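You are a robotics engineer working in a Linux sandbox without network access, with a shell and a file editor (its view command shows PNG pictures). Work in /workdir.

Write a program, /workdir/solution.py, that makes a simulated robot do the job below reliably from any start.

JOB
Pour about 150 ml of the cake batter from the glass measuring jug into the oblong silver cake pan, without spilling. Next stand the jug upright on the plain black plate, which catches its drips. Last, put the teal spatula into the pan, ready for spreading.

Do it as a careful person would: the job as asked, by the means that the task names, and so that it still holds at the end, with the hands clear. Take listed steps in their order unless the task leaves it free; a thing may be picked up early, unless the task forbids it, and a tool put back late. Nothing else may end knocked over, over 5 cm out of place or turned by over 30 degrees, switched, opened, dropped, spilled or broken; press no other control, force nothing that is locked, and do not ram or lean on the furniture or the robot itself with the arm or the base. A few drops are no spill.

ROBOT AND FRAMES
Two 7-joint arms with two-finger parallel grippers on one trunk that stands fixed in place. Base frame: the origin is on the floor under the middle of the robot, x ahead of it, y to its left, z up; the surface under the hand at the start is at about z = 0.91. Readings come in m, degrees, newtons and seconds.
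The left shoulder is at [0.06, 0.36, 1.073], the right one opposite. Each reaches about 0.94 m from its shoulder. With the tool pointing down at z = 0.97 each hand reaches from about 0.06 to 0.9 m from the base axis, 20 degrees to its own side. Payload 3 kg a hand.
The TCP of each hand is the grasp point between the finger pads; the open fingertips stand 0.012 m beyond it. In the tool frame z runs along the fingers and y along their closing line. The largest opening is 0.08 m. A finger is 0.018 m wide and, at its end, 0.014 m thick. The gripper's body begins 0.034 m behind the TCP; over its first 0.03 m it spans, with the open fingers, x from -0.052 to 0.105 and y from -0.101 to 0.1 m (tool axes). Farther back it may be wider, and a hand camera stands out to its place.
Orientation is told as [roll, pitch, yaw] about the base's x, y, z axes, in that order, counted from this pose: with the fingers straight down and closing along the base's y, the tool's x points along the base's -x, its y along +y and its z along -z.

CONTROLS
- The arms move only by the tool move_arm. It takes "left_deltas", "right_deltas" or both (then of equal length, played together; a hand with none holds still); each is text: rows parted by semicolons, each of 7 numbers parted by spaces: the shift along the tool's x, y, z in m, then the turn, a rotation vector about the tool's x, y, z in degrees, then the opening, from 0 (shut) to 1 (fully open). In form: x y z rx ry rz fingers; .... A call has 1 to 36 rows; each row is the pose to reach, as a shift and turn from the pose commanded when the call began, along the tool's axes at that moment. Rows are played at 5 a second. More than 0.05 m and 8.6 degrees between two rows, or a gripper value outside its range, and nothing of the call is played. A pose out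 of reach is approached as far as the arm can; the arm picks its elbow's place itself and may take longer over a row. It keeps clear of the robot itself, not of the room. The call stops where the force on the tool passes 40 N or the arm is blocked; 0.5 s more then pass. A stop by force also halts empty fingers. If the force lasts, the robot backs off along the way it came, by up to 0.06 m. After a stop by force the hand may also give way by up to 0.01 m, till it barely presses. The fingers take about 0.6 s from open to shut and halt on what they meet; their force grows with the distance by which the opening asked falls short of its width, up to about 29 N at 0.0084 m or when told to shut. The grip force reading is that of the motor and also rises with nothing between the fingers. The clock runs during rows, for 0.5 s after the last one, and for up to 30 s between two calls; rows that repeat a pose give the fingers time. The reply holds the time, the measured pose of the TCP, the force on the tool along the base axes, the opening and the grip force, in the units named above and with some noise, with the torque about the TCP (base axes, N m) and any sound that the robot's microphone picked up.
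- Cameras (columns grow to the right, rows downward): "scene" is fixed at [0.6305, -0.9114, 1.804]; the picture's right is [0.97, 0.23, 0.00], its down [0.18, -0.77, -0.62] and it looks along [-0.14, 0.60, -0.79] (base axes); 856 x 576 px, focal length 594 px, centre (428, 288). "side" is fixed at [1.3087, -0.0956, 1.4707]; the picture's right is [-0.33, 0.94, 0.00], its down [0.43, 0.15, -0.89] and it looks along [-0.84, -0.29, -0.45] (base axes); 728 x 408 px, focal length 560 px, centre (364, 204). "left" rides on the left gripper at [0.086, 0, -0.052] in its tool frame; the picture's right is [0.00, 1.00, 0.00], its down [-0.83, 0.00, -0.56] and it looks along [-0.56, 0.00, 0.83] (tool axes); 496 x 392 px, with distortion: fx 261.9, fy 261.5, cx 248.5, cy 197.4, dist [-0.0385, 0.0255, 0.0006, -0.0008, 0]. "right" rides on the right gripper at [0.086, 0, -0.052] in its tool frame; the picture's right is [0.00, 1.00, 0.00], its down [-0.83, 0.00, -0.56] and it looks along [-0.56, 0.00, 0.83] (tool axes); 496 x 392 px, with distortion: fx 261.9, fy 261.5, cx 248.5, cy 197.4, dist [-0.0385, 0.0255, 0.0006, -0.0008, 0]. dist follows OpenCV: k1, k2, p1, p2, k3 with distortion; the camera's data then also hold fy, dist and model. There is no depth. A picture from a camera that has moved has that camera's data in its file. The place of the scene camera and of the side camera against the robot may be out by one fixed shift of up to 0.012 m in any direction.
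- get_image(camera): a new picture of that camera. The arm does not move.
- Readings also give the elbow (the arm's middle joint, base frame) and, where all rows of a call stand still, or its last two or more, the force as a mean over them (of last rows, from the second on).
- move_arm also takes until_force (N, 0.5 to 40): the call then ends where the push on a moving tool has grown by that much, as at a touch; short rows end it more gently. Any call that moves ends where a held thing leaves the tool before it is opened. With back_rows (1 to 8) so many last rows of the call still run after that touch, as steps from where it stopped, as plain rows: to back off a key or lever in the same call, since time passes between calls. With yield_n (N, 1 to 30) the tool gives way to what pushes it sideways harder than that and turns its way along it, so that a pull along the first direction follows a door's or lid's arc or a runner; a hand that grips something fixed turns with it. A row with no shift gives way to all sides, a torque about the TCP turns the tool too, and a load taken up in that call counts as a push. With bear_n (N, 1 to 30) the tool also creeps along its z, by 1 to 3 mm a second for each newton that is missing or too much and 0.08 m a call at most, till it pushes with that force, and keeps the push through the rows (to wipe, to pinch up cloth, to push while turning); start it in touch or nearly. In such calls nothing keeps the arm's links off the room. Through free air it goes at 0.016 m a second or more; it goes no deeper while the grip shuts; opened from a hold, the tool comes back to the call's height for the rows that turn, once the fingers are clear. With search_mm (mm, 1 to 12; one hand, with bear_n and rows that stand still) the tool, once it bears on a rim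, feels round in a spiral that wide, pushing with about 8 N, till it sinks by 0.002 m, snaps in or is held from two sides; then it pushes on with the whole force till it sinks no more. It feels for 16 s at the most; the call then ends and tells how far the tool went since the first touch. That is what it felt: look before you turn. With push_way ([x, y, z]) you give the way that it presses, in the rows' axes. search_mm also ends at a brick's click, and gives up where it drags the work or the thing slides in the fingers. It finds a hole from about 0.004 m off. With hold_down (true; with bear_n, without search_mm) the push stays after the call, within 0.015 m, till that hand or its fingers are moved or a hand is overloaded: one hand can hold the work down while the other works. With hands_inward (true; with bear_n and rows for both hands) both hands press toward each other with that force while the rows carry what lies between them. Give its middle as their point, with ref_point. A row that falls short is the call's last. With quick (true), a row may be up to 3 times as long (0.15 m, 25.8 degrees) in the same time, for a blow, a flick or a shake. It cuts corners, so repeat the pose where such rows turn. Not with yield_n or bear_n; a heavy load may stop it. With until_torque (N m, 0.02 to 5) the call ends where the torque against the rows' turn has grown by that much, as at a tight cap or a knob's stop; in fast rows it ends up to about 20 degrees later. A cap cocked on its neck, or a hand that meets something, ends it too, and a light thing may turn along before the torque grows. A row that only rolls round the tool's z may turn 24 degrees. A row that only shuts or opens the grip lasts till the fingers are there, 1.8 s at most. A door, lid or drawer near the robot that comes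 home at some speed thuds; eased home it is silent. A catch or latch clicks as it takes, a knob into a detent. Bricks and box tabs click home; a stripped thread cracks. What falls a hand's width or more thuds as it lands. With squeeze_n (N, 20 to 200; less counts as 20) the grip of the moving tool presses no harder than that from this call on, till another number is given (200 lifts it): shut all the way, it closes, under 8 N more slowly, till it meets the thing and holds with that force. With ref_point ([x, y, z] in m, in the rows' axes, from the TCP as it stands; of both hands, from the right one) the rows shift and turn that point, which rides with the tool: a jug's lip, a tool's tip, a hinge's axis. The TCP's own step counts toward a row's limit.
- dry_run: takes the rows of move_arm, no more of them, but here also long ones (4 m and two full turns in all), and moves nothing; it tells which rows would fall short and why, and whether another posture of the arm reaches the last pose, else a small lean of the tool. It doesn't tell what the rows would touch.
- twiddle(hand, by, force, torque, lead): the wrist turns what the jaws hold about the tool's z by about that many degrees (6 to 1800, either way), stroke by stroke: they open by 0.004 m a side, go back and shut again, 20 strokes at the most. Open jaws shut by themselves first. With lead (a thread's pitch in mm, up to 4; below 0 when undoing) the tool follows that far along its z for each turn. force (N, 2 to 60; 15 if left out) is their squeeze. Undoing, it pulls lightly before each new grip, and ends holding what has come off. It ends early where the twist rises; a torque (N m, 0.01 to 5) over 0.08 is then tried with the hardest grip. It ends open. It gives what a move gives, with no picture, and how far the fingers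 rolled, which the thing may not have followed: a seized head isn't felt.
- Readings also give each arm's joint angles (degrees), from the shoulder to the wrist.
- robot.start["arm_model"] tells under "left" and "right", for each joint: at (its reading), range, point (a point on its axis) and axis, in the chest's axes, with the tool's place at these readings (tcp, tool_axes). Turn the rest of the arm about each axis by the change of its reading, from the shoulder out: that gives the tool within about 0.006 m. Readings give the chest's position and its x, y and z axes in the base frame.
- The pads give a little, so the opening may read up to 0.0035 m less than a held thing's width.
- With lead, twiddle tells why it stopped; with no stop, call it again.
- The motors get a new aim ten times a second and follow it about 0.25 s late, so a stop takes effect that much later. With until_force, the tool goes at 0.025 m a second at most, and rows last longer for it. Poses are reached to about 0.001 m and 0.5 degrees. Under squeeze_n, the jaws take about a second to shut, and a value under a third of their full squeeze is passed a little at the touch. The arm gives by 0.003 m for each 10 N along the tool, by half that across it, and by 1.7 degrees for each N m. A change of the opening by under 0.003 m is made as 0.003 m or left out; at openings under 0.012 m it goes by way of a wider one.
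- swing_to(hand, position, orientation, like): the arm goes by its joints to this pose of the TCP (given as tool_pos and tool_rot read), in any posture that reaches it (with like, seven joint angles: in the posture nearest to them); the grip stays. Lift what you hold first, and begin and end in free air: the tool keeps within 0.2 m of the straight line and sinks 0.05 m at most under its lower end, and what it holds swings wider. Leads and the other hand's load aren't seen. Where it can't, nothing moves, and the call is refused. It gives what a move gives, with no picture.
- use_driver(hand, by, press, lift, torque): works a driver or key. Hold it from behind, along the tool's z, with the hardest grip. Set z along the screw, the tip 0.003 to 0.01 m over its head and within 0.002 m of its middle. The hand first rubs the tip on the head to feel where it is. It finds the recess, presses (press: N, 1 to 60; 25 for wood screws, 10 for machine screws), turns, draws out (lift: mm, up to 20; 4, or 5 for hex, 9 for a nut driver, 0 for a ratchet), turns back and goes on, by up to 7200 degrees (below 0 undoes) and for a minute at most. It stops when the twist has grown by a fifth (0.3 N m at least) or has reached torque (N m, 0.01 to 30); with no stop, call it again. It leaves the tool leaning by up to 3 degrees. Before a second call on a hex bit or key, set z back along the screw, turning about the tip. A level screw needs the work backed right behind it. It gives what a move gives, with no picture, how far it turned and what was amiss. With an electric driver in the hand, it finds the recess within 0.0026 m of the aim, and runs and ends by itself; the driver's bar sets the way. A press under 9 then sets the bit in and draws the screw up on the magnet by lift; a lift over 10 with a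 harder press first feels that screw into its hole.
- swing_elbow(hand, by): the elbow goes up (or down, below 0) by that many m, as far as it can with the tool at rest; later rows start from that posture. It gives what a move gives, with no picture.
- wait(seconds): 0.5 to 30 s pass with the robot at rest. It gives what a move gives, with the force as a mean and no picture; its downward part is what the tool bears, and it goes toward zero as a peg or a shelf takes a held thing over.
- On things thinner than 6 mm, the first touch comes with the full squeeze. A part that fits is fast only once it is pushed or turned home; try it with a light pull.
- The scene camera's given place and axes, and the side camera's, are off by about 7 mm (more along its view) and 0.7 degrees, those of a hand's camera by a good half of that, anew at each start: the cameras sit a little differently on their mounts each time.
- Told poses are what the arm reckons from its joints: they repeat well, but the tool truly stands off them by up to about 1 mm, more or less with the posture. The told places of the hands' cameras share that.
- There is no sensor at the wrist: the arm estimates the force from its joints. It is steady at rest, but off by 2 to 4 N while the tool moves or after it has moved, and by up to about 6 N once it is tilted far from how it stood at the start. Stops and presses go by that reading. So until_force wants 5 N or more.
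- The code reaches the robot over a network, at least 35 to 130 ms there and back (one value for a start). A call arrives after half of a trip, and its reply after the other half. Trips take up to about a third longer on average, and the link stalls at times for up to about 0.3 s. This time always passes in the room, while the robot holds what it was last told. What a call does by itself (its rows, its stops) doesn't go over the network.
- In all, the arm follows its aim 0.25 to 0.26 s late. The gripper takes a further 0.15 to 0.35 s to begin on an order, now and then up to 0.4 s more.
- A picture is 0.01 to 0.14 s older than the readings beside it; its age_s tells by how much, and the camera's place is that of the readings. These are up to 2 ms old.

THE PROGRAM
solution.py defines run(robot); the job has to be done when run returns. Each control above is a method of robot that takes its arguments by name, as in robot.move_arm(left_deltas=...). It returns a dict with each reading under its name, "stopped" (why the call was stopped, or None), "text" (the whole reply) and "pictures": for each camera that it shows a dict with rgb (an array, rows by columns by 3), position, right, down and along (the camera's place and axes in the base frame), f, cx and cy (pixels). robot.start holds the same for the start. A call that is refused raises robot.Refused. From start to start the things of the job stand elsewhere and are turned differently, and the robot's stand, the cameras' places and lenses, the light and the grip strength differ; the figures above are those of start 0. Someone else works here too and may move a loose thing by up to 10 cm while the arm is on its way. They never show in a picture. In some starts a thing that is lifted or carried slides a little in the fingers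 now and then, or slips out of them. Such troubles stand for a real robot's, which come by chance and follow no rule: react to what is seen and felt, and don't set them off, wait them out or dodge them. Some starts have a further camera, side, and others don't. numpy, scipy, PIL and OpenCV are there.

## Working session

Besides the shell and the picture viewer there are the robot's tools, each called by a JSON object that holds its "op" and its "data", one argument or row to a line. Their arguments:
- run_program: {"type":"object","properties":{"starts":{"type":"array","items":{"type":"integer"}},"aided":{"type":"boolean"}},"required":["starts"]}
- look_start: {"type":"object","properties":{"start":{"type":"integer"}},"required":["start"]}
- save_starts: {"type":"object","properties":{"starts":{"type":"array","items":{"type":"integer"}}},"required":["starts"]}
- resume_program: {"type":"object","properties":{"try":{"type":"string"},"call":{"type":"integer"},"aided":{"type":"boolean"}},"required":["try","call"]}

Start 0 reads:
time: 0.0
left_tool_pos: [0.481, -0.0643, 1.2882]
left_tool_rot: [0.0, 0.0, 0.1]
left_wrist_force: [0.0, 0.0, 0.0]
left_ft_torque: [0.0, 0.0, 0.0]
left_gripper_width: 0.08
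left_grip_force: 0.1
left_joint angles: [39.6, 10.4, 6.6, 73.1, -1.1, 96.6, 46.0]
left_elbow: [0.16, 0.265, 1.3691]
right_tool_pos: [0.3782, -0.392, 1.2642]
right_tool_rot: [-0.1, -0.1, 0.0]
right_wrist_force: [0.0, 0.0, 0.0]
right_ft_torque: [0.0, 0.0, 0.0]
right_gripper_width: 0.08
right_grip_force: 0.1
right_joint angles: [4.9, -41.7, -6.7, 127.7, -4.5, 93.8, -0.4]
right_elbow: [-0.0881, -0.3819, 1.3642]
chest position: [0.0001, 0.0, 1.0731]
chest axes: [[1.0, 0.0, 0.0], [0.0, 1.0, 0.0], [0.0, 0.0, 1.0]]
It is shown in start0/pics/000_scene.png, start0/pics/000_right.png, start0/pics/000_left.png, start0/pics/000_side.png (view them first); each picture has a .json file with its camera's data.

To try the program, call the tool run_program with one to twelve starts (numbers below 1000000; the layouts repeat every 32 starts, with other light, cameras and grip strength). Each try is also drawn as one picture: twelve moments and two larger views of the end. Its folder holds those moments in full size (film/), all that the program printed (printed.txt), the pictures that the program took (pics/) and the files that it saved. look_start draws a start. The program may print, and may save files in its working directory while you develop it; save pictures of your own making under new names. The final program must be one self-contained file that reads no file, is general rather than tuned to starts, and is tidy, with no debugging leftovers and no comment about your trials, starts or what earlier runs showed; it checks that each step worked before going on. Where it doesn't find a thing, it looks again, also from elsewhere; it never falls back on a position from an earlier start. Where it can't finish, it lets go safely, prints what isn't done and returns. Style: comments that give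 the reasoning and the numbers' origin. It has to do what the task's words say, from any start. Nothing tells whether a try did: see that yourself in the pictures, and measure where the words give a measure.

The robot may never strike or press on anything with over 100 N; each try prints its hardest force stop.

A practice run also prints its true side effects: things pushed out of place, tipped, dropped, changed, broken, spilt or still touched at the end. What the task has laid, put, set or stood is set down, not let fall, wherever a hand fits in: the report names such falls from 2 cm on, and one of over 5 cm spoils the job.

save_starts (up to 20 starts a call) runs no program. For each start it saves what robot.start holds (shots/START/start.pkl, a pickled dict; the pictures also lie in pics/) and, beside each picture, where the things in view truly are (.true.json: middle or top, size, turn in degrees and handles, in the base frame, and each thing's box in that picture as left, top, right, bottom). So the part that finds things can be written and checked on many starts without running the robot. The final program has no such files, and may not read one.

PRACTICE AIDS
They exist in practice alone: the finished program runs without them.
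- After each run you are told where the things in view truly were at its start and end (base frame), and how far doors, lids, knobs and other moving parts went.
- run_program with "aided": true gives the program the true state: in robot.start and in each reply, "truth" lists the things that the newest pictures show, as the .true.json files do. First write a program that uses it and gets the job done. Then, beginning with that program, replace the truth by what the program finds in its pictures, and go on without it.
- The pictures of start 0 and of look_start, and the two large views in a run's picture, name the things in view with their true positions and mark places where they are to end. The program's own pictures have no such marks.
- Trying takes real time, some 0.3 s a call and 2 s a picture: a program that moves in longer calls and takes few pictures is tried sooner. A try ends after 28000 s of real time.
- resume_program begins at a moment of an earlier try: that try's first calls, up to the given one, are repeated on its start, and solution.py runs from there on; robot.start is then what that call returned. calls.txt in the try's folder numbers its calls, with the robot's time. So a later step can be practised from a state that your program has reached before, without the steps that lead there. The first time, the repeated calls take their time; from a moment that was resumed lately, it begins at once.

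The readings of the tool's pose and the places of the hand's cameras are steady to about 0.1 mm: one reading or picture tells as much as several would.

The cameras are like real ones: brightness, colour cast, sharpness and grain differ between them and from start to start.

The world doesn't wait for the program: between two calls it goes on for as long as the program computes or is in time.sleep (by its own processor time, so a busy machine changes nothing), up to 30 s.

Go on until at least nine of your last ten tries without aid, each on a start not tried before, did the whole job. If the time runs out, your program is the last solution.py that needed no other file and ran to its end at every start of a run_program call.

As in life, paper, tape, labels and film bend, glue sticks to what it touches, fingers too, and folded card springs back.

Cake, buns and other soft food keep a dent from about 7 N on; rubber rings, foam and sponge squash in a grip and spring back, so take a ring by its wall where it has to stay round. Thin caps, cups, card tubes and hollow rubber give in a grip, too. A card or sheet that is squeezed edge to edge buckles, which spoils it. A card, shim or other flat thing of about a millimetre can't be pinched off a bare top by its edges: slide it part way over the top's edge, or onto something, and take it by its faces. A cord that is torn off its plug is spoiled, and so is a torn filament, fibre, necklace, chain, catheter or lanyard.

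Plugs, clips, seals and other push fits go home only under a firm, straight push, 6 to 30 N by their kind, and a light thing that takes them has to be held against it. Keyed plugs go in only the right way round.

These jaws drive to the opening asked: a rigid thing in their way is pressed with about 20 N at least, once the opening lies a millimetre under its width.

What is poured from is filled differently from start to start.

```bash
cd /workdir; ls -laR . | head -60; for f in start0/pics/*.json; do echo $f; cat $f; echo; done; nproc; free -g; python3 -c "import cv2, numpy, scipy, sys; print(cv2.__version__, numpy.__version__, scipy.__version__, sys.version)"
```

```text
.:
total 16
drwxr-xr-x  4 agent agent 4096 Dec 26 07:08 .
drwxr-xr-x 22 root  root  4096 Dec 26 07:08 ..
drwxr-xr-x  2 agent agent 4096 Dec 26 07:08 pics
drwxr-xr-x  3 agent agent 4096 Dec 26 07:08 start0

./pics:
total 8
drwxr-xr-x 2 agent agent 4096 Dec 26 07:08 .
drwxr-xr-x 4 agent agent 4096 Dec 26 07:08 ..

./start0:
total 12
drwxr-xr-x 3 agent agent 4096 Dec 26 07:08 .
drwxr-xr-x 4 agent agent 4096 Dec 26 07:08 ..
drwxr-xr-x 2 agent agent 4096 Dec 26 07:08 pics

./start0/pics:
total 1908
drwxr-xr-x 2 agent agent   4096 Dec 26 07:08 .
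drwxr-xr-x 3 agent agent   4096 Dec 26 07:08 ..
-rw-r--r-- 1 agent agent    275 Jan  1  1970 000_left.json
-rw-r--r-- 1 agent agent 279023 Jan  1  1970 000_left.png
-rw-r--r-- 1 agent agent    276 Jan  1  1970 000_right.json
-rw-r--r-- 1 agent agent 270525 Jan  1  1970 000_right.png
-rw-r--r-- 1 agent agent    194 Jan  1  1970 000_scene.json
-rw-r--r-- 1 agent agent 790417 Jan  1  1970 000_scene.png
-rw-r--r-- 1 agent agent    198 Jan  1  1970 000_side.json
-rw-r--r-- 1 agent agent 578577 Jan  1  1970 000_side.png
start0/pics/000_left.json
{"position": [0.3941, -0.0639, 1.3402], "right": [-0.0012, 1.0, -0.0003], "down": [0.8271, 0.0011, 0.5621], "along": [0.562, 0.0004, -0.8271], "f": 261.9, "cx": 248.5, "cy": 197.4, "fy": 261.5, "dist": [-0.0385, 0.0255, 0.0006, -0.0008, 0], "model": "radial", "age_s": 0.038}
start0/pics/000_right.json
{"position": [0.2917, -0.3921, 1.3167], "right": [0.0001, 1.0, -0.0005], "down": [0.8259, 0.0002, 0.5638], "along": [0.5638, -0.0004, -0.8259], "f": 261.9, "cx": 248.5, "cy": 197.4, "fy": 261.5, "dist": [-0.0385, 0.0255, 0.0006, -0.0008, 0], "model": "radial", "age_s": 0.041}
start0/pics/000_scene.json
{"position": [0.6305, -0.9114, 1.804], "right": [0.972, 0.2349, 0.0], "down": [0.1849, -0.765, -0.6169], "along": [-0.1449, 0.5996, -0.787], "f": 594.2, "cx": 428.0, "cy": 288.0, "age_s": 0.111}
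start0/pics/000_side.json
{"position": [1.3087, -0.0956, 1.4707], "right": [-0.3276, 0.9448, 0.0], "down": [0.4262, 0.1478, -0.8925], "along": [-0.8433, -0.2924, -0.451], "f": 560.5, "cx": 364.0, "cy": 204.0, "age_s": 0.081}
2
               total        used        free      shared  buff/cache   available
Mem:               3           0           3           0           0           3
Swap:              0           0           0
4.12.0 2.3.5 1.16.1 3.13.15 (main, Aug  5 2026, 12:25:43) [GCC 15.3.0]
```

View /workdir/start0/pics/000_scene.png

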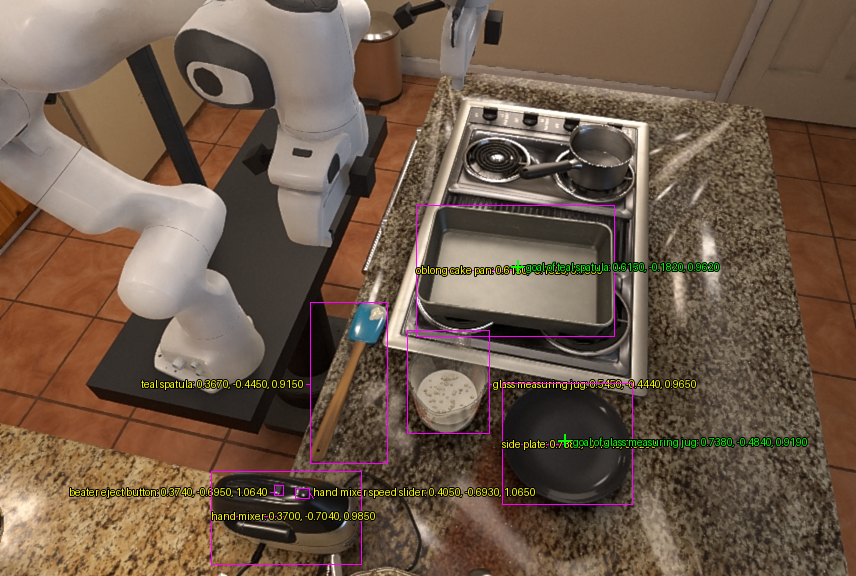

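View /workdir/start0/pics/000_right.png

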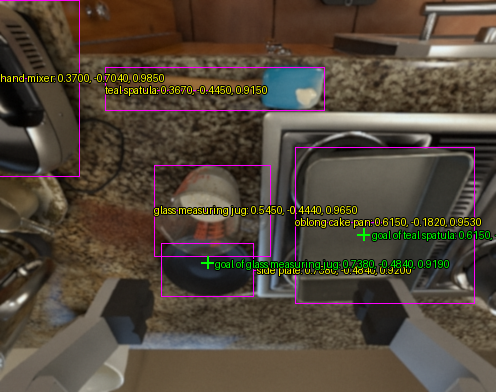

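View /workdir/start0/pics/000_left.png

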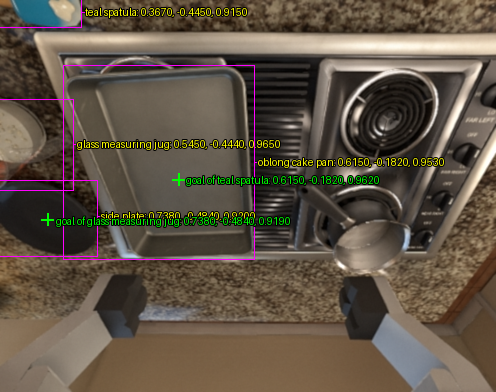

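View /workdir/start0/pics/000_side.png

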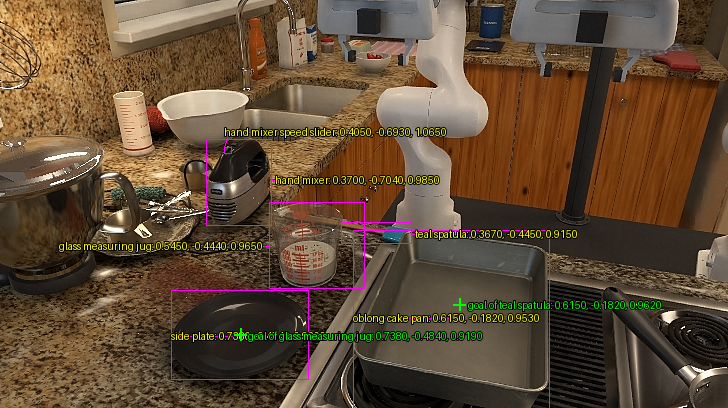

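{"op": "save_starts", "data": {
  "starts": [0,1,2,3,4,5,6,7,8,9,10,11,12,13,14,15,16,17,18,19]
}}

```text
shots/0: start.pkl, pics/000_scene.true.json, pics/000_right.true.json, pics/000_left.true.json, pics/000_side.true.json
shots/1: start.pkl, pics/000_scene.true.json, pics/000_right.true.json, pics/000_left.true.json, pics/000_side.true.json
shots/2: start.pkl, pics/000_scene.true.json, pics/000_right.true.json, pics/000_left.true.json, pics/000_side.true.json
shots/3: start.pkl, pics/000_scene.true.json, pics/000_right.true.json, pics/000_left.true.json, pics/000_side.true.json
shots/4: start.pkl, pics/000_scene.true.json, pics/000_right.true.json, pics/000_left.true.json, pics/000_side.true.json
shots/5: start.pkl, pics/000_scene.true.json, pics/000_right.true.json, pics/000_left.true.json, pics/000_side.true.json
shots/6: start.pkl, pics/000_scene.true.json, pics/000_right.true.json, pics/000_left.true.json, pics/000_side.true.json
shots/7: start.pkl, pics/000_scene.true.json, pics/000_right.true.json, pics/000_left.true.json, pics/000_side.true.json
shots/8: start.pkl, pics/000_scene.true.json, pics/000_right.true.json, pics/000_left.true.json, pics/000_side.true.json
shots/9: start.pkl, pics/000_scene.true.json, pics/000_right.true.json, pics/000_left.true.json, pics/000_side.true.json
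shots/10: start.pkl, pics/000_scene.true.json, pics/000_right.true.json, pics/000_left.true.json, pics/000_side.true.json
shots/11: start.pkl, pics/000_scene.true.json, pics/000_right.true.json, pics/000_left.true.json, pics/000_side.true.json
shots/12: start.pkl, pics/000_scene.true.json, pics/000_right.true.json, pics/000_left.true.json, pics/000_side.true.json
shots/13: start.pkl, pics/000_scene.true.json, pics/000_right.true.json, pics/000_left.true.json, pics/000_side.true.json
shots/14: start.pkl, pics/000_scene.true.json, pics/000_right.true.json, pics/000_left.true.json, pics/000_side.true.json
shots/15: start.pkl, pics/000_scene.true.json, pics/000_right.true.json, pics/000_left.true.json, pics/000_side.true.json
shots/16: start.pkl, pics/000_scene.true.json, pics/000_right.true.json, pics/000_left.true.json, pics/000_side.true.json
shots/17: start.pkl, pics/000_scene.true.json, pics/000_right.true.json, pics/000_left.true.json, pics/000_side.true.json
shots/18: start.pkl, pics/000_scene.true.json, pics/000_right.true.json, pics/000_left.true.json, pics/000_side.true.json
shots/19: start.pkl, pics/000_scene.true.json, pics/000_right.true.json, pics/000_left.true.json, pics/000_side.true.json
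```

```bash
cd /workdir; ls -R shots/0 shots/1; cat shots/0/pics/000_scene.true.json; echo; python3 -c "
import pickle
s=pickle.load(open('shots/0/start.pkl','rb'))
for k,v in s.items():
    if k=='pictures':
        for c,p in v.items(): print(c,{a:(b if a!='rgb' else b.shape) for a,b in p.items()})
    else: print(k,repr(v))
"
```

```text
shots/0:
pics
start.pkl

shots/0/pics:
000_left.json
000_left.png
000_left.true.json
000_right.json
000_right.png
000_right.true.json
000_scene.json
000_scene.png
000_scene.true.json
000_side.json
000_side.png
000_side.true.json

shots/1:
pics
start.pkl

shots/1/pics:
000_left.json
000_left.png
000_left.true.json
000_right.json
000_right.png
000_right.true.json
000_scene.json
000_scene.png
000_scene.true.json
000_side.json
000_side.png
000_side.true.json
{"time_s": 0.0, "things": [{"name": "glass measuring jug", "centre": [0.545, -0.444, 0.965], "size": [0.176, 0.124, 0.111], "yaw": -96.0, "tilt": 0, "foot_top_z": [0.91, 1.021], "box": [407, 330, 489, 433]}, {"name": "oblong cake pan", "centre": [0.615, -0.182, 0.953], "size": [0.241, 0.34, 0.058], "yaw": 93.0, "tilt": 0, "foot_top_z": [0.924, 0.982], "box": [416, 205, 614, 336]}, {"name": "side plate", "centre": [0.738, -0.484, 0.92], "size": [0.2, 0.197, 0.02], "yaw": -96.0, "tilt": 0, "foot_top_z": [0.91, 0.93], "box": [502, 383, 632, 504]}, {"name": "teal spatula", "centre": [0.367, -0.445, 0.915], "size": [0.311, 0.058, 0.011], "yaw": 89.0, "tilt": 1, "foot_top_z": [0.909, 0.922], "box": [310, 302, 387, 463]}, {"name": "hand mixer speed slider", "centre": [0.405, -0.693, 1.065], "handles": [[0.405, -0.693, 1.066]], "moves": "slides", "axis": [-1.0, -0.08, 0.0], "now": 0.0, "shut_open": [0.0, 0.012], "box": [295, 488, 309, 498]}, {"name": "beater eject button", "centre": [0.374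, -0.695, 1.064], "moves": "slides", "axis": [0.0, 0.0, -1.0], "now": -0.0, "shut_open": [0.0, 0.004], "box": [274, 485, 283, 495]}, {"name": "hand mixer", "centre": [0.37, -0.704, 0.985], "size": [0.104, 0.198, 0.15], "yaw": 94.0, "tilt": 0, "foot_top_z": [0.91, 1.061], "handles": [[0.348, -0.697, 1.043]], "box": [211, 471, 361, 564]}]}
stopped None
text 'time: 0.0\nleft_tool_pos: [0.481, -0.0643, 1.2882]\nleft_tool_rot: [0.0, 0.0, 0.1]\nleft_wrist_force: [0.0, 0.0, 0.0]\nleft_ft_torque: [0.0, 0.0, 0.0]\nleft_gripper_width: 0.08\nleft_grip_force: 0.1\nleft_joint angles: [39.6, 10.4, 6.6, 73.1, -1.1, 96.6, 46.0]\nleft_elbow: [0.16, 0.265, 1.3691]\nright_tool_pos: [0.3782, -0.392, 1.2642]\nright_tool_rot: [-0.1, -0.1, 0.0]\nright_wrist_force: [0.0, 0.0, 0.0]\nright_ft_torque: [0.0, 0.0, 0.0]\nright_gripper_width: 0.08\nright_grip_force: 0.1\nright_joint angles: [4.9, -41.7, -6.7, 127.7, -4.5, 93.8, -0.4]\nright_elbow: [-0.0881, -0.3819, 1.3642]\nchest position: [0.0001, 0.0, 1.0731]\nchest axes: [[1.0, 0.0, 0.0], [0.0, 1.0, 0.0], [0.0, 0.0, 1.0]]'
time 0.0
left_tool_pos [0.481, -0.0643, 1.2882]
left_tool_rot [0.0, 0.0, 0.1]
left_wrist_force [0.0, 0.0, 0.0]
left_ft_torque [0.0, 0.0, 0.0]
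left_gripper_width 0.08
left_grip_force 0.1
left_joint angles [39.6, 10.4, 6.6, 73.1, -1.1, 96.6, 46.0]
left_elbow [0.16, 0.265, 1.3691]
right_tool_pos [0.3782, -0.392, 1.2642]
right_tool_rot [-0.1, -0.1, 0.0]
right_wrist_force [0.0, 0.0, 0.0]
right_ft_torque [0.0, 0.0, 0.0]
right_gripper_width 0.08
right_grip_force 0.1
right_joint angles [4.9, -41.7, -6.7, 127.7, -4.5, 93.8, -0.4]
right_elbow [-0.0881, -0.3819, 1.3642]
chest position [0.0001, 0.0, 1.0731]
chest axes [[1.0, 0.0, 0.0], [0.0, 1.0, 0.0], [0.0, 0.0, 1.0]]
scene {'position': array([ 0.6305, -0.9114,  1.804 ]), 'right': array([0.972 , 0.2349, 0.    ]), 'down': array([ 0.1849, -0.765 , -0.6169]), 'along': array([-0.1449,  0.5996, -0.787 ]), 'f': 594.2, 'cx': 428.0, 'cy': 288.0, 'age_s': 0.111, 'rgb': (576, 856, 3)}
right {'position': array([ 0.2917, -0.3921,  1.3167]), 'right': array([ 1.e-04,  1.e+00, -5.e-04]), 'down': array([8.259e-01, 2.000e-04, 5.638e-01]), 'along': array([ 5.638e-01, -4.000e-04, -8.259e-01]), 'f': 261.9, 'cx': 248.5, 'cy': 197.4, 'fy': 261.5, 'dist': array([-0.0385,  0.0255,  0.0006, -0.0008,  0.    ]), 'model': 'radial', 'age_s': 0.041, 'rgb': (392, 496, 3)}
left {'position': array([ 0.3941, -0.0639,  1.3402]), 'right': array([-1.2e-03,  1.0e+00, -3.0e-04]), 'down': array([0.8271, 0.0011, 0.5621]), 'along': array([ 5.620e-01,  4.000e-04, -8.271e-01]), 'f': 261.9, 'cx': 248.5, 'cy': 197.4, 'fy': 261.5, 'dist': array([-0.0385,  0.0255,  0.0006, -0.0008,  0.    ]), 'model': 'radial', 'age_s': 0.038, 'rgb': (392, 496, 3)}
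side {'position': array([ 1.3087, -0.0956,  1.4707]), 'right': array([-0.3276,  0.9448,  0.    ]), 'down': array([ 0.4262,  0.1478, -0.8925]), 'along': array([-0.8433, -0.2924, -0.451 ]), 'f': 560.5, 'cx': 364.0, 'cy': 204.0, 'age_s': 0.081, 'rgb': (408, 728, 3)}
arm_model {'left': {'at': [39.6, 10.38, 6.57, 73.08, -1.14, 96.62, 46.0], 'range': [[-164.0, 164.0], [-99.0, 99.0], [-164.0, 164.0], [6.0, 174.0], [-164.0, 164.0], [-33.0, 179.0], [-209.0, 119.0]], 'point': [[0.06, 0.36, 0.0], [0.06, 0.36, 0.0], [0.1039, 0.3237, 0.3108], [0.16, 0.2651, 0.2961], [0.4199, -0.001, 0.4222], [0.4199, -0.001, 0.4222], [0.481, -0.0643, 0.3152]], 'axis': [[0.0, 0.0, -1.0], [0.6374, 0.7705, 0.0], [-0.1388, 0.1148, -0.9836], [0.72, 0.6937, -0.0206], [-0.691, 0.7137, -0.1152], [0.7185, 0.6955, -0.0008], [0.0007, 0.0005, 1.0]], 'slides': [False, False, False, False, False, False, False], 'tcp': [0.481, -0.0643, 0.2152], 'tool_axes': [[-1.0, -0.0013, 0.0007], [-0.0013, 1.0, -0.0005], [-0.0007, -0.0005, -1.0]]}, 'right': {'at': [4.91, -41.67, -6.66, 127.65, -4.49, 93.75, -0.38], 'range': [[-164.0, 164.0], [-99.0, 99.0], [-164.0, 164.0], [6.0, 174.0], [-164.0, 164.0], [-33.0, 179.0], [-209.0, 119.0]], 'point': [[0.06, -0.36, 0.0], [0.06, -0.36, 0.0], [-0.1493, -0.378, 0.236], [-0.0875, -0.3823, 0.2905], [0.2901, -0.3911, 0.3981], [0.2901, -0.3911, 0.3981], [0.3782, -0.3918, 0.2912]], 'axis': [[0.0, 0.0, 1.0], [-0.0856, 0.9963, 0.0], [-0.6624, -0.0569, 0.747], [0.0014, 0.997, 0.0771], [0.9978, -0.0065, 0.0665], [0.0066, 1.0, -0.001], [0.0011, -0.001, -1.0]], 'slides': [False, False, False, False, False, False, False], 'tcp': [0.3783, -0.3919, 0.1912], 'tool_axes': [[-1.0, 0.0, -0.0011], [0.0, 1.0, -0.001], [0.0011, -0.001, -1.0]]}}
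```

```bash
cd /workdir; cat > lib_dev.py <<'E'
import pickle, json, numpy as np, cv2, glob
def load(s):
    st=pickle.load(open(f'/workdir/shots/{s}/start.pkl','rb'))
    tr={}
    for f in glob.glob(f'/workdir/shots/{s}/pics/*.true.json'):
        for t in json.load(open(f))['things']: tr.setdefault(t['name'],t)
    return st,tr
def save(p,rgb): cv2.imwrite(p,cv2.cvtColor(rgb,cv2.COLOR_RGB2BGR))
def grid(ims,n):
    h=max(i.shape[0] for i in ims); w=max(i.shape[1] for i in ims)
    r=(len(ims)+n-1)//n
    o=np.zeros((h*r,w*n,3),np.uint8)
    for k,i in enumerate(ims): o[k//n*h:k//n*h+i.shape[0],k%n*w:k%n*w+i.shape[1]]=i
    return o
E
python3 -c "
from lib_dev import *
ims=[]
for s in range(20):
    st,tr=load(s)
    print(s,list(st['pictures']),st['right_tool_pos'],st['left_tool_pos'],st['pictures']['scene']['position'],st['chest position'])
    for n in ['glass measuring jug','oblong cake pan','side plate','teal spatula','hand mixer']:
        t=tr.get(n)
        if t: print('    ',n,t['centre'],t['size'],t['yaw'],t['foot_top_z'],t.get('handles'))
    print('    ',[n for n in tr if n not in ['glass measuring jug','oblong cake pan','side plate','teal spatula','hand mixer','hand mixer speed slider','beater eject button']])
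    ims.append(cv2.resize(st['pictures']['scene']['rgb'],None,fx=.75,fy=.75,interpolation=cv2.INTER_AREA))
save('pics/a.png',grid(ims[:9],3));save('pics/b.png',grid(ims[9:18],3))
"
```

```text
0 ['scene', 'right', 'left', 'side'] [0.3782, -0.392, 1.2642] [0.481, -0.0643, 1.2882] [ 0.6305 -0.9114  1.804 ] [0.0001, 0.0, 1.0731]
     glass measuring jug [0.545, -0.444, 0.965] [0.176, 0.124, 0.111] -96.0 [0.91, 1.021] None
     oblong cake pan [0.615, -0.182, 0.953] [0.241, 0.34, 0.058] 93.0 [0.924, 0.982] None
     side plate [0.738, -0.484, 0.92] [0.2, 0.197, 0.02] -96.0 [0.91, 0.93] None
     teal spatula [0.367, -0.445, 0.915] [0.311, 0.058, 0.011] 89.0 [0.909, 0.922] None
     hand mixer [0.37, -0.704, 0.985] [0.104, 0.198, 0.15] 94.0 [0.91, 1.061] [[0.348, -0.697, 1.043]]
     []
1 ['scene', 'right', 'left', 'side'] [0.3924, -0.4274, 1.2348] [0.4099, -0.0238, 1.3218] [ 1.1525 -0.0503  1.8128] [-0.0, 0.0, 1.073]
     glass measuring jug [0.637, -0.557, 0.965] [0.176, 0.124, 0.111] -83.0 [0.91, 1.021] None
     oblong cake pan [0.665, -0.182, 0.953] [0.241, 0.34, 0.058] 93.0 [0.924, 0.982] None
     side plate [0.868, -0.487, 0.92] [0.2, 0.197, 0.02] -174.0 [0.91, 0.93] None
     teal spatula [0.413, -0.464, 0.915] [0.311, 0.058, 0.011] -93.0 [0.909, 0.922] None
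     hand mixer [0.42, -0.704, 0.985] [0.104, 0.198, 0.15] 95.0 [0.91, 1.061] [[0.398, -0.697, 1.043]]
     []
2 ['scene', 'right', 'left', 'side'] [0.4808, -0.3779, 1.2144] [0.4852, -0.0146, 1.2743] [ 1.1764 -0.0157  1.9213] [0.0, -0.0, 1.0729]
     glass measuring jug [0.719, -0.412, 0.965] [0.176, 0.124, 0.111] 105.0 [0.91, 1.021] None
     oblong cake pan [0.715, -0.082, 0.953] [0.241, 0.34, 0.058] 93.0 [0.924, 0.982] None
     side plate [0.953, -0.427, 0.92] [0.2, 0.197, 0.02] -107.0 [0.91, 0.93] None
     teal spatula [0.465, -0.331, 0.915] [0.311, 0.058, 0.011] -90.0 [0.909, 0.922] None
     hand mixer [0.47, -0.604, 0.985] [0.104, 0.198, 0.15] 94.0 [0.91, 1.061] [[0.448, -0.597, 1.043]]
     ['measuring spoon']
3 ['scene', 'right', 'left', 'side'] [0.3869, -0.5398, 1.3099] [0.4857, -0.0031, 1.3034] [ 1.435  -0.4751  1.5886] [-0.0001, -0.0, 1.0729]
     glass measuring jug [0.605, -0.456, 0.965] [0.176, 0.124, 0.111] -91.0 [0.91, 1.021] None
     oblong cake pan [0.665, -0.132, 0.953] [0.241, 0.34, 0.058] 93.0 [0.924, 0.982] None
     side plate [0.888, -0.506, 0.92] [0.2, 0.197, 0.02] -98.0 [0.91, 0.93] None
     teal spatula [0.417, -0.394, 0.915] [0.311, 0.058, 0.011] 89.0 [0.909, 0.922] None
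     hand mixer [0.42, -0.654, 0.985] [0.104, 0.198, 0.15] 95.0 [0.91, 1.061] [[0.398, -0.647, 1.043]]
     ['measuring spoon']
4 ['scene', 'right', 'left', 'side'] [0.3236, -0.4066, 1.2819] [0.5626, 0.0265, 1.2581] [ 1.4981 -0.3563  2.0339] [-0.0001, -0.0, 1.073]
     glass measuring jug [0.586, -0.487, 0.965] [0.176, 0.124, 0.111] 177.0 [0.91, 1.021] None
     oblong cake pan [0.615, -0.082, 0.953] [0.241, 0.34, 0.058] 93.0 [0.924, 0.982] None
     side plate [0.833, -0.475, 0.92] [0.2, 0.197, 0.02] 85.0 [0.91, 0.93] None
     teal spatula [0.367, -0.344, 0.915] [0.311, 0.058, 0.011] 89.0 [0.909, 0.922] None
     hand mixer [0.37, -0.604, 0.985] [0.104, 0.198, 0.15] 95.0 [0.91, 1.061] [[0.348, -0.597, 1.043]]
     ['milk pan']
5 ['scene', 'right', 'left', 'side'] [0.4133, -0.425, 1.2594] [0.4101, -0.0168, 1.3222] [ 1.3401 -0.0531  1.6528] [0.0002, 0.0, 1.0732]
     glass measuring jug [0.594, -0.364, 0.965] [0.176, 0.124, 0.111] -125.0 [0.91, 1.021] None
     oblong cake pan [0.665, -0.082, 0.953] [0.241, 0.34, 0.058] 93.0 [0.924, 0.982] None
     side plate [0.868, -0.389, 0.92] [0.2, 0.197, 0.02] -177.0 [0.91, 0.93] None
     teal spatula [0.417, -0.344, 0.915] [0.311, 0.058, 0.011] 89.0 [0.909, 0.922] None
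     hand mixer [0.42, -0.604, 0.985] [0.104, 0.198, 0.15] 95.0 [0.91, 1.061] [[0.398, -0.597, 1.043]]
     ['measuring spoon']
6 ['scene', 'right', 'left', 'side'] [0.3462, -0.4924, 1.2725] [0.4848, -0.0097, 1.2836] [1.2491 0.1406 1.6161] [0.0, 0.0001, 1.0729]
     glass measuring jug [0.537, -0.442, 0.965] [0.176, 0.124, 0.111] 105.0 [0.91, 1.021] None
     oblong cake pan [0.615, -0.132, 0.953] [0.241, 0.34, 0.058] 93.0 [0.924, 0.982] None
     side plate [0.809, -0.454, 0.92] [0.2, 0.197, 0.02] 124.0 [0.91, 0.93] None
     teal spatula [0.367, -0.395, 0.915] [0.311, 0.058, 0.011] 89.0 [0.909, 0.922] None
     hand mixer [0.37, -0.654, 0.985] [0.104, 0.198, 0.15] 94.0 [0.91, 1.061] [[0.348, -0.647, 1.043]]
     ['measuring spoon']
7 ['scene', 'right', 'left', 'side'] [0.4533, -0.4903, 1.2276] [0.4058, -0.0616, 1.3203] [ 1.2106 -0.5994  1.7372] [-0.0001, 0.0001, 1.073]
     glass measuring jug [0.57, -0.464, 0.965] [0.176, 0.124, 0.111] -89.0 [0.91, 1.021] None
     oblong cake pan [0.665, -0.132, 0.953] [0.241, 0.34, 0.058] 93.0 [0.924, 0.982] None
     side plate [0.782, -0.524, 0.92] [0.2, 0.197, 0.02] 77.0 [0.91, 0.93] None
     teal spatula [0.418, -0.412, 0.915] [0.311, 0.058, 0.011] 88.0 [0.909, 0.922] None
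     hand mixer [0.42, -0.654, 0.985] [0.104, 0.198, 0.15] 95.0 [0.91, 1.061] [[0.398, -0.647, 1.043]]
     ['measuring spoon', 'ornate teaspoon', 'large measuring cup', 'leaf-patterned plate', 'steel beater']
8 ['scene', 'right', 'left', 'side'] [0.434, -0.438, 1.2352] [0.4831, -0.0443, 1.3048] [0.9695 0.0989 1.895 ] [0.0, 0.0001, 1.073]
     glass measuring jug [0.66, -0.518, 0.965] [0.176, 0.124, 0.111] 90.0 [0.91, 1.021] None
     oblong cake pan [0.715, -0.182, 0.953] [0.241, 0.34, 0.058] 93.0 [0.924, 0.982] None
     side plate [0.883, -0.477, 0.92] [0.2, 0.197, 0.02] -156.0 [0.91, 0.93] None
     teal spatula [0.467, -0.444, 0.915] [0.311, 0.058, 0.011] 89.0 [0.909, 0.922] None
     hand mixer [0.47, -0.704, 0.985] [0.104, 0.198, 0.15] 95.0 [0.91, 1.061] [[0.448, -0.697, 1.043]]
     []
9 ['scene', 'right', 'left', 'side'] [0.4241, -0.4548, 1.2176] [0.4099, -0.0209, 1.3223] [ 1.422  -0.3814  1.6611] [-0.0001, 0.0, 1.073]
     glass measuring jug [0.596, -0.458, 0.965] [0.176, 0.124, 0.111] 53.0 [0.91, 1.021] None
     oblong cake pan [0.665, -0.182, 0.953] [0.241, 0.34, 0.058] 93.0 [0.924, 0.982] None
     side plate [0.877, -0.537, 0.92] [0.2, 0.197, 0.02] 69.0 [0.91, 0.93] None
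     teal spatula [0.417, -0.444, 0.915] [0.311, 0.058, 0.011] 89.0 [0.909, 0.922] None
     hand mixer [0.42, -0.704, 0.985] [0.104, 0.198, 0.15] 95.0 [0.91, 1.061] [[0.398, -0.697, 1.043]]
     ['measuring spoon']
10 ['scene', 'right', 'left', 'side'] [0.3702, -0.472, 1.3078] [0.4101, -0.026, 1.3139] [0.7962 0.4958 1.654 ] [0.0, -0.0, 1.0729]
     glass measuring jug [0.592, -0.42, 0.965] [0.176, 0.124, 0.111] -152.0 [0.91, 1.021] None
     oblong cake pan [0.665, -0.132, 0.953] [0.241, 0.34, 0.058] 93.0 [0.924, 0.982] None
     side plate [0.908, -0.459, 0.92] [0.2, 0.197, 0.02] 92.0 [0.91, 0.93] None
     teal spatula [0.417, -0.394, 0.915] [0.311, 0.058, 0.011] 89.0 [0.909, 0.922] None
     hand mixer [0.42, -0.654, 0.985] [0.104, 0.198, 0.15] 95.0 [0.91, 1.061] [[0.398, -0.647, 1.043]]
     []
11 ['scene', 'right', 'left', 'side'] [0.3514, -0.4037, 1.2543] [0.4095, -0.019, 1.3196] [0.9508 0.2706 1.7559] [-0.0, -0.0, 1.0732]
     glass measuring jug [0.509, -0.445, 0.965] [0.176, 0.124, 0.111] 68.0 [0.91, 1.021] None
     oblong cake pan [0.615, -0.132, 0.953] [0.241, 0.34, 0.058] 93.0 [0.924, 0.982] None
     side plate [0.771, -0.442, 0.92] [0.2, 0.197, 0.02] 57.0 [0.91, 0.93] None
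     teal spatula [0.361, -0.384, 0.915] [0.311, 0.058, 0.011] 84.0 [0.909, 0.922] None
     hand mixer [0.37, -0.654, 0.985] [0.104, 0.198, 0.15] 95.0 [0.91, 1.061] [[0.348, -0.647, 1.043]]
     []
12 ['scene', 'right', 'left', 'side'] [0.3467, -0.5088, 1.2793] [0.4022, -0.078, 1.2422] [ 1.3463 -0.1229  1.6545] [-0.0001, 0.0, 1.0729]
     glass measuring jug [0.581, -0.466, 0.965] [0.176, 0.124, 0.111] -43.0 [0.91, 1.021] None
     oblong cake pan [0.665, -0.182, 0.953] [0.241, 0.34, 0.058] 93.0 [0.924, 0.982] None
     side plate [0.861, -0.484, 0.92] [0.2, 0.197, 0.02] 14.0 [0.91, 0.93] None
     teal spatula [0.417, -0.445, 0.915] [0.311, 0.058, 0.011] 89.0 [0.909, 0.922] None
     hand mixer [0.42, -0.704, 0.985] [0.104, 0.198, 0.15] 94.0 [0.91, 1.061] [[0.398, -0.697, 1.043]]
     ['oven temperature dial']
13 ['scene', 'right', 'left', 'side'] [0.3689, -0.5006, 1.3057] [0.4101, -0.0162, 1.3097] [1.0602 0.0152 1.8145] [0.0001, 0.0, 1.0729]
     glass measuring jug [0.515, -0.483, 0.965] [0.176, 0.124, 0.111] 15.0 [0.91, 1.021] None
     oblong cake pan [0.615, -0.132, 0.953] [0.241, 0.34, 0.058] 93.0 [0.924, 0.982] None
     side plate [0.782, -0.42, 0.92] [0.2, 0.197, 0.02] -167.0 [0.91, 0.93] None
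     teal spatula [0.367, -0.395, 0.915] [0.311, 0.058, 0.011] 89.0 [0.909, 0.922] None
     hand mixer [0.37, -0.654, 0.985] [0.104, 0.198, 0.15] 94.0 [0.91, 1.061] [[0.348, -0.647, 1.043]]
     ['measuring spoon']
14 ['scene', 'right', 'left', 'side'] [0.3955, -0.4046, 1.2685] [0.5339, -0.0329, 1.263] [1.3656 0.0675 1.6202] [0.0, 0.0001, 1.0731]
     glass measuring jug [0.603, -0.417, 0.965] [0.176, 0.124, 0.111] -7.0 [0.91, 1.021] None
     oblong cake pan [0.665, -0.132, 0.953] [0.241, 0.34, 0.058] 93.0 [0.924, 0.982] None
     side plate [0.885, -0.451, 0.92] [0.2, 0.197, 0.02] -135.0 [0.91, 0.93] None
     teal spatula [0.417, -0.395, 0.915] [0.311, 0.058, 0.011] 89.0 [0.909, 0.922] None
     hand mixer [0.42, -0.654, 0.985] [0.104, 0.198, 0.15] 94.0 [0.91, 1.061] [[0.398, -0.647, 1.043]]
     []
15 ['scene', 'right', 'left', 'side'] [0.4292, -0.5351, 1.2262] [0.4073, -0.0508, 1.322] [0.8908 0.2106 1.8716] [-0.0001, 0.0002, 1.0729]
     glass measuring jug [0.581, -0.42, 0.965] [0.176, 0.124, 0.111] 56.0 [0.91, 1.021] None
     oblong cake pan [0.665, -0.132, 0.953] [0.241, 0.34, 0.058] 93.0 [0.924, 0.982] None
     side plate [0.838, -0.456, 0.92] [0.2, 0.197, 0.02] 30.0 [0.91, 0.93] None
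     teal spatula [0.42, -0.404, 0.915] [0.311, 0.058, 0.011] -87.0 [0.909, 0.922] None
     hand mixer [0.42, -0.654, 0.985] [0.104, 0.198, 0.15] 95.0 [0.91, 1.061] [[0.398, -0.647, 1.043]]
     ['measuring spoon', 'ornate teaspoon', 'steel beater', 'large measuring cup', 'leaf-patterned plate', 'small measuring cup', 'hand mixer cord', 'clear bowl cover']
16 ['scene', 'right', 'left', 'side'] [0.4843, -0.4938, 1.3212] [0.408, -0.047, 1.322] [1.2363 0.198  1.6114] [-0.0, -0.0, 1.073]
     glass measuring jug [0.624, -0.506, 0.965] [0.176, 0.124, 0.111] -94.0 [0.91, 1.021] None
     oblong cake pan [0.715, -0.182, 0.953] [0.241, 0.34, 0.058] 93.0 [0.924, 0.982] None
     side plate [0.874, -0.508, 0.92] [0.2, 0.197, 0.02] 118.0 [0.91, 0.93] None
     teal spatula [0.467, -0.444, 0.915] [0.311, 0.058, 0.011] 89.0 [0.909, 0.922] None
     hand mixer [0.47, -0.704, 0.985] [0.104, 0.198, 0.15] 95.0 [0.91, 1.061] [[0.448, -0.697, 1.043]]
     []
17 ['scene', 'right', 'left', 'side'] [0.4696, -0.5036, 1.3003] [0.4842, 0.0298, 1.3224] [ 1.1555 -0.1753  1.891 ] [0.0001, -0.0001, 1.0731]
     glass measuring jug [0.567, -0.409, 0.965] [0.176, 0.124, 0.111] 71.0 [0.91, 1.021] None
     oblong cake pan [0.665, -0.132, 0.953] [0.241, 0.34, 0.058] 93.0 [0.924, 0.982] None
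     side plate [0.883, -0.422, 0.92] [0.2, 0.197, 0.02] 174.0 [0.91, 0.93] None
     teal spatula [0.424, -0.365, 0.915] [0.311, 0.058, 0.011] 91.0 [0.909, 0.922] None
     hand mixer [0.42, -0.654, 0.985] [0.104, 0.198, 0.15] 95.0 [0.91, 1.061] [[0.398, -0.647, 1.043]]
     ['measuring spoon', 'stand mixer whisk']
18 ['scene', 'right', 'left', 'side'] [0.3989, -0.4752, 1.2879] [0.4085, -0.0431, 1.3217] [ 1.1908 -0.7877  2.186 ] [0.0001, 0.0001, 1.0731]
     glass measuring jug [0.577, -0.456, 0.965] [0.176, 0.124, 0.111] -45.0 [0.91, 1.021] None
     oblong cake pan [0.615, -0.132, 0.953] [0.241, 0.34, 0.058] 93.0 [0.924, 0.982] None
     side plate [0.853, -0.438, 0.92] [0.2, 0.197, 0.02] 129.0 [0.91, 0.93] None
     teal spatula [0.364, -0.307, 0.915] [0.311, 0.058, 0.011] 87.0 [0.909, 0.922] None
     hand mixer [0.37, -0.654, 0.985] [0.104, 0.198, 0.15] 95.0 [0.91, 1.061] [[0.348, -0.647, 1.043]]
     ['measuring spoon']
19 ['scene', 'right', 'left', 'side'] [0.4319, -0.4084, 1.2376] [0.4091, -0.0337, 1.3221] [0.8463 0.4749 1.6503] [0.0, -0.0001, 1.0731]
     glass measuring jug [0.608, -0.376, 0.965] [0.176, 0.124, 0.111] 9.0 [0.91, 1.021] None
     oblong cake pan [0.665, -0.132, 0.953] [0.241, 0.34, 0.058] 93.0 [0.924, 0.982] None
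     side plate [0.875, -0.48, 0.92] [0.2, 0.197, 0.02] -116.0 [0.91, 0.93] None
     teal spatula [0.417, -0.394, 0.915] [0.311, 0.058, 0.011] 89.0 [0.909, 0.922] None
     hand mixer [0.42, -0.654, 0.985] [0.104, 0.198, 0.15] 95.0 [0.91, 1.061] [[0.398, -0.647, 1.043]]
     []
```

View /workdir/pics/a.png

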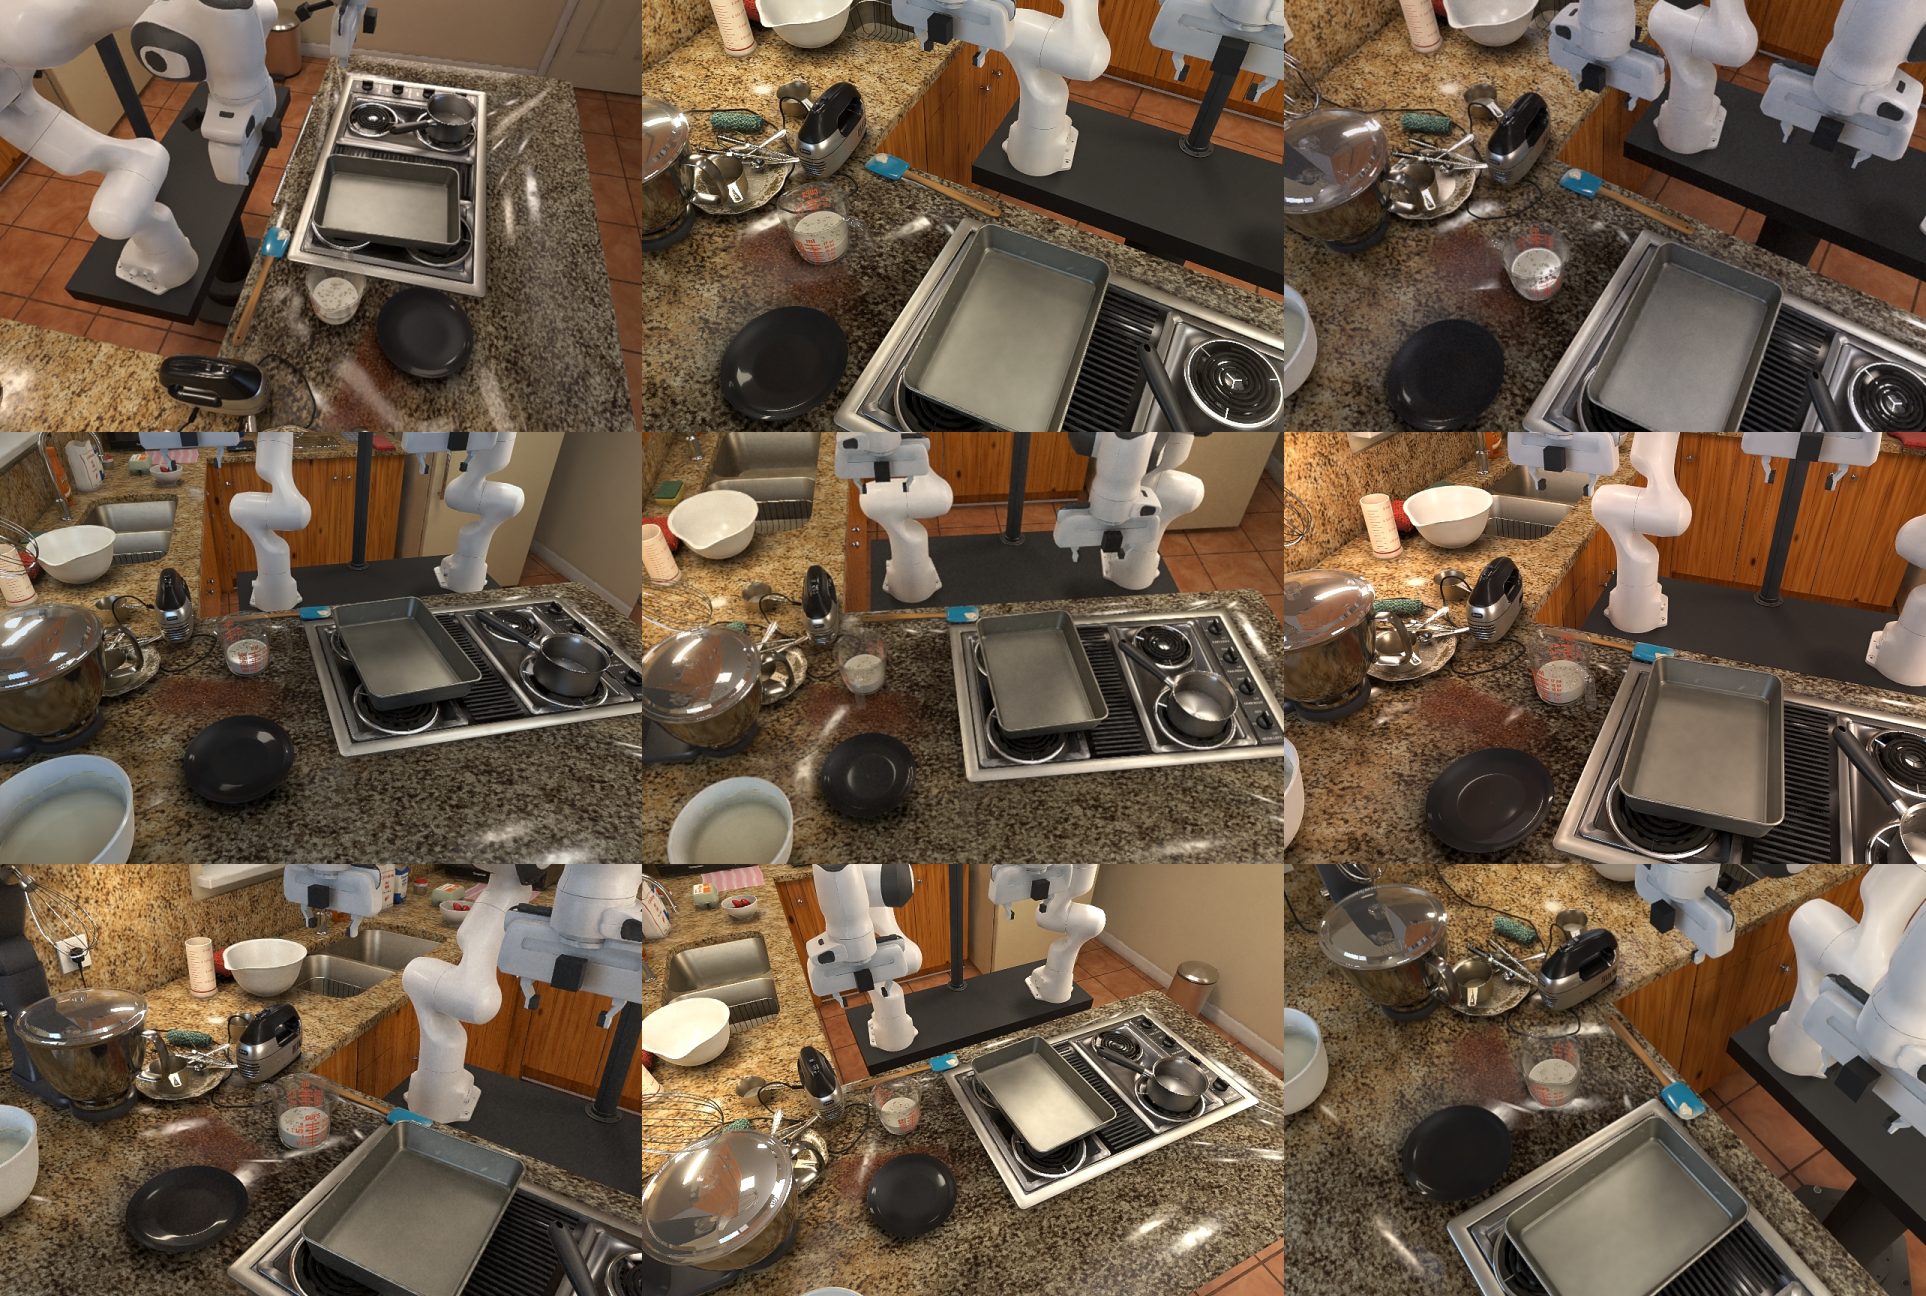

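```bash
cd /workdir; python3 -c "
from lib_dev import *
ims=[]
for s in range(12):
    st,tr=load(s)
    for cam in ['side']:
        for t in json.load(open(f'shots/{s}/pics/000_{cam}.true.json'))['things']:
            if t['name']=='glass measuring jug':
                l,tp,r,b=t['box']; cx=(l+r)//2; cy=(tp+b)//2
                im=cv2.getRectSubPix(st['pictures'][cam]['rgb'],(130,130),(cx,cy))
                im=cv2.resize(im,None,fx=3.6,fy=3.6,interpolation=cv2.INTER_CUBIC)
                cv2.putText(im,f'{s} yaw {t[\"yaw\"]}',(5,20),0,.7,(255,255,0),2)
                ims.append(im)
save('pics/a.png',grid(ims,4))
ims=[load(s)[0]['pictures']['right']['rgb'] for s in range(12)]
save('pics/b.png',grid(ims,4))
"
```

```text
(no output)
```

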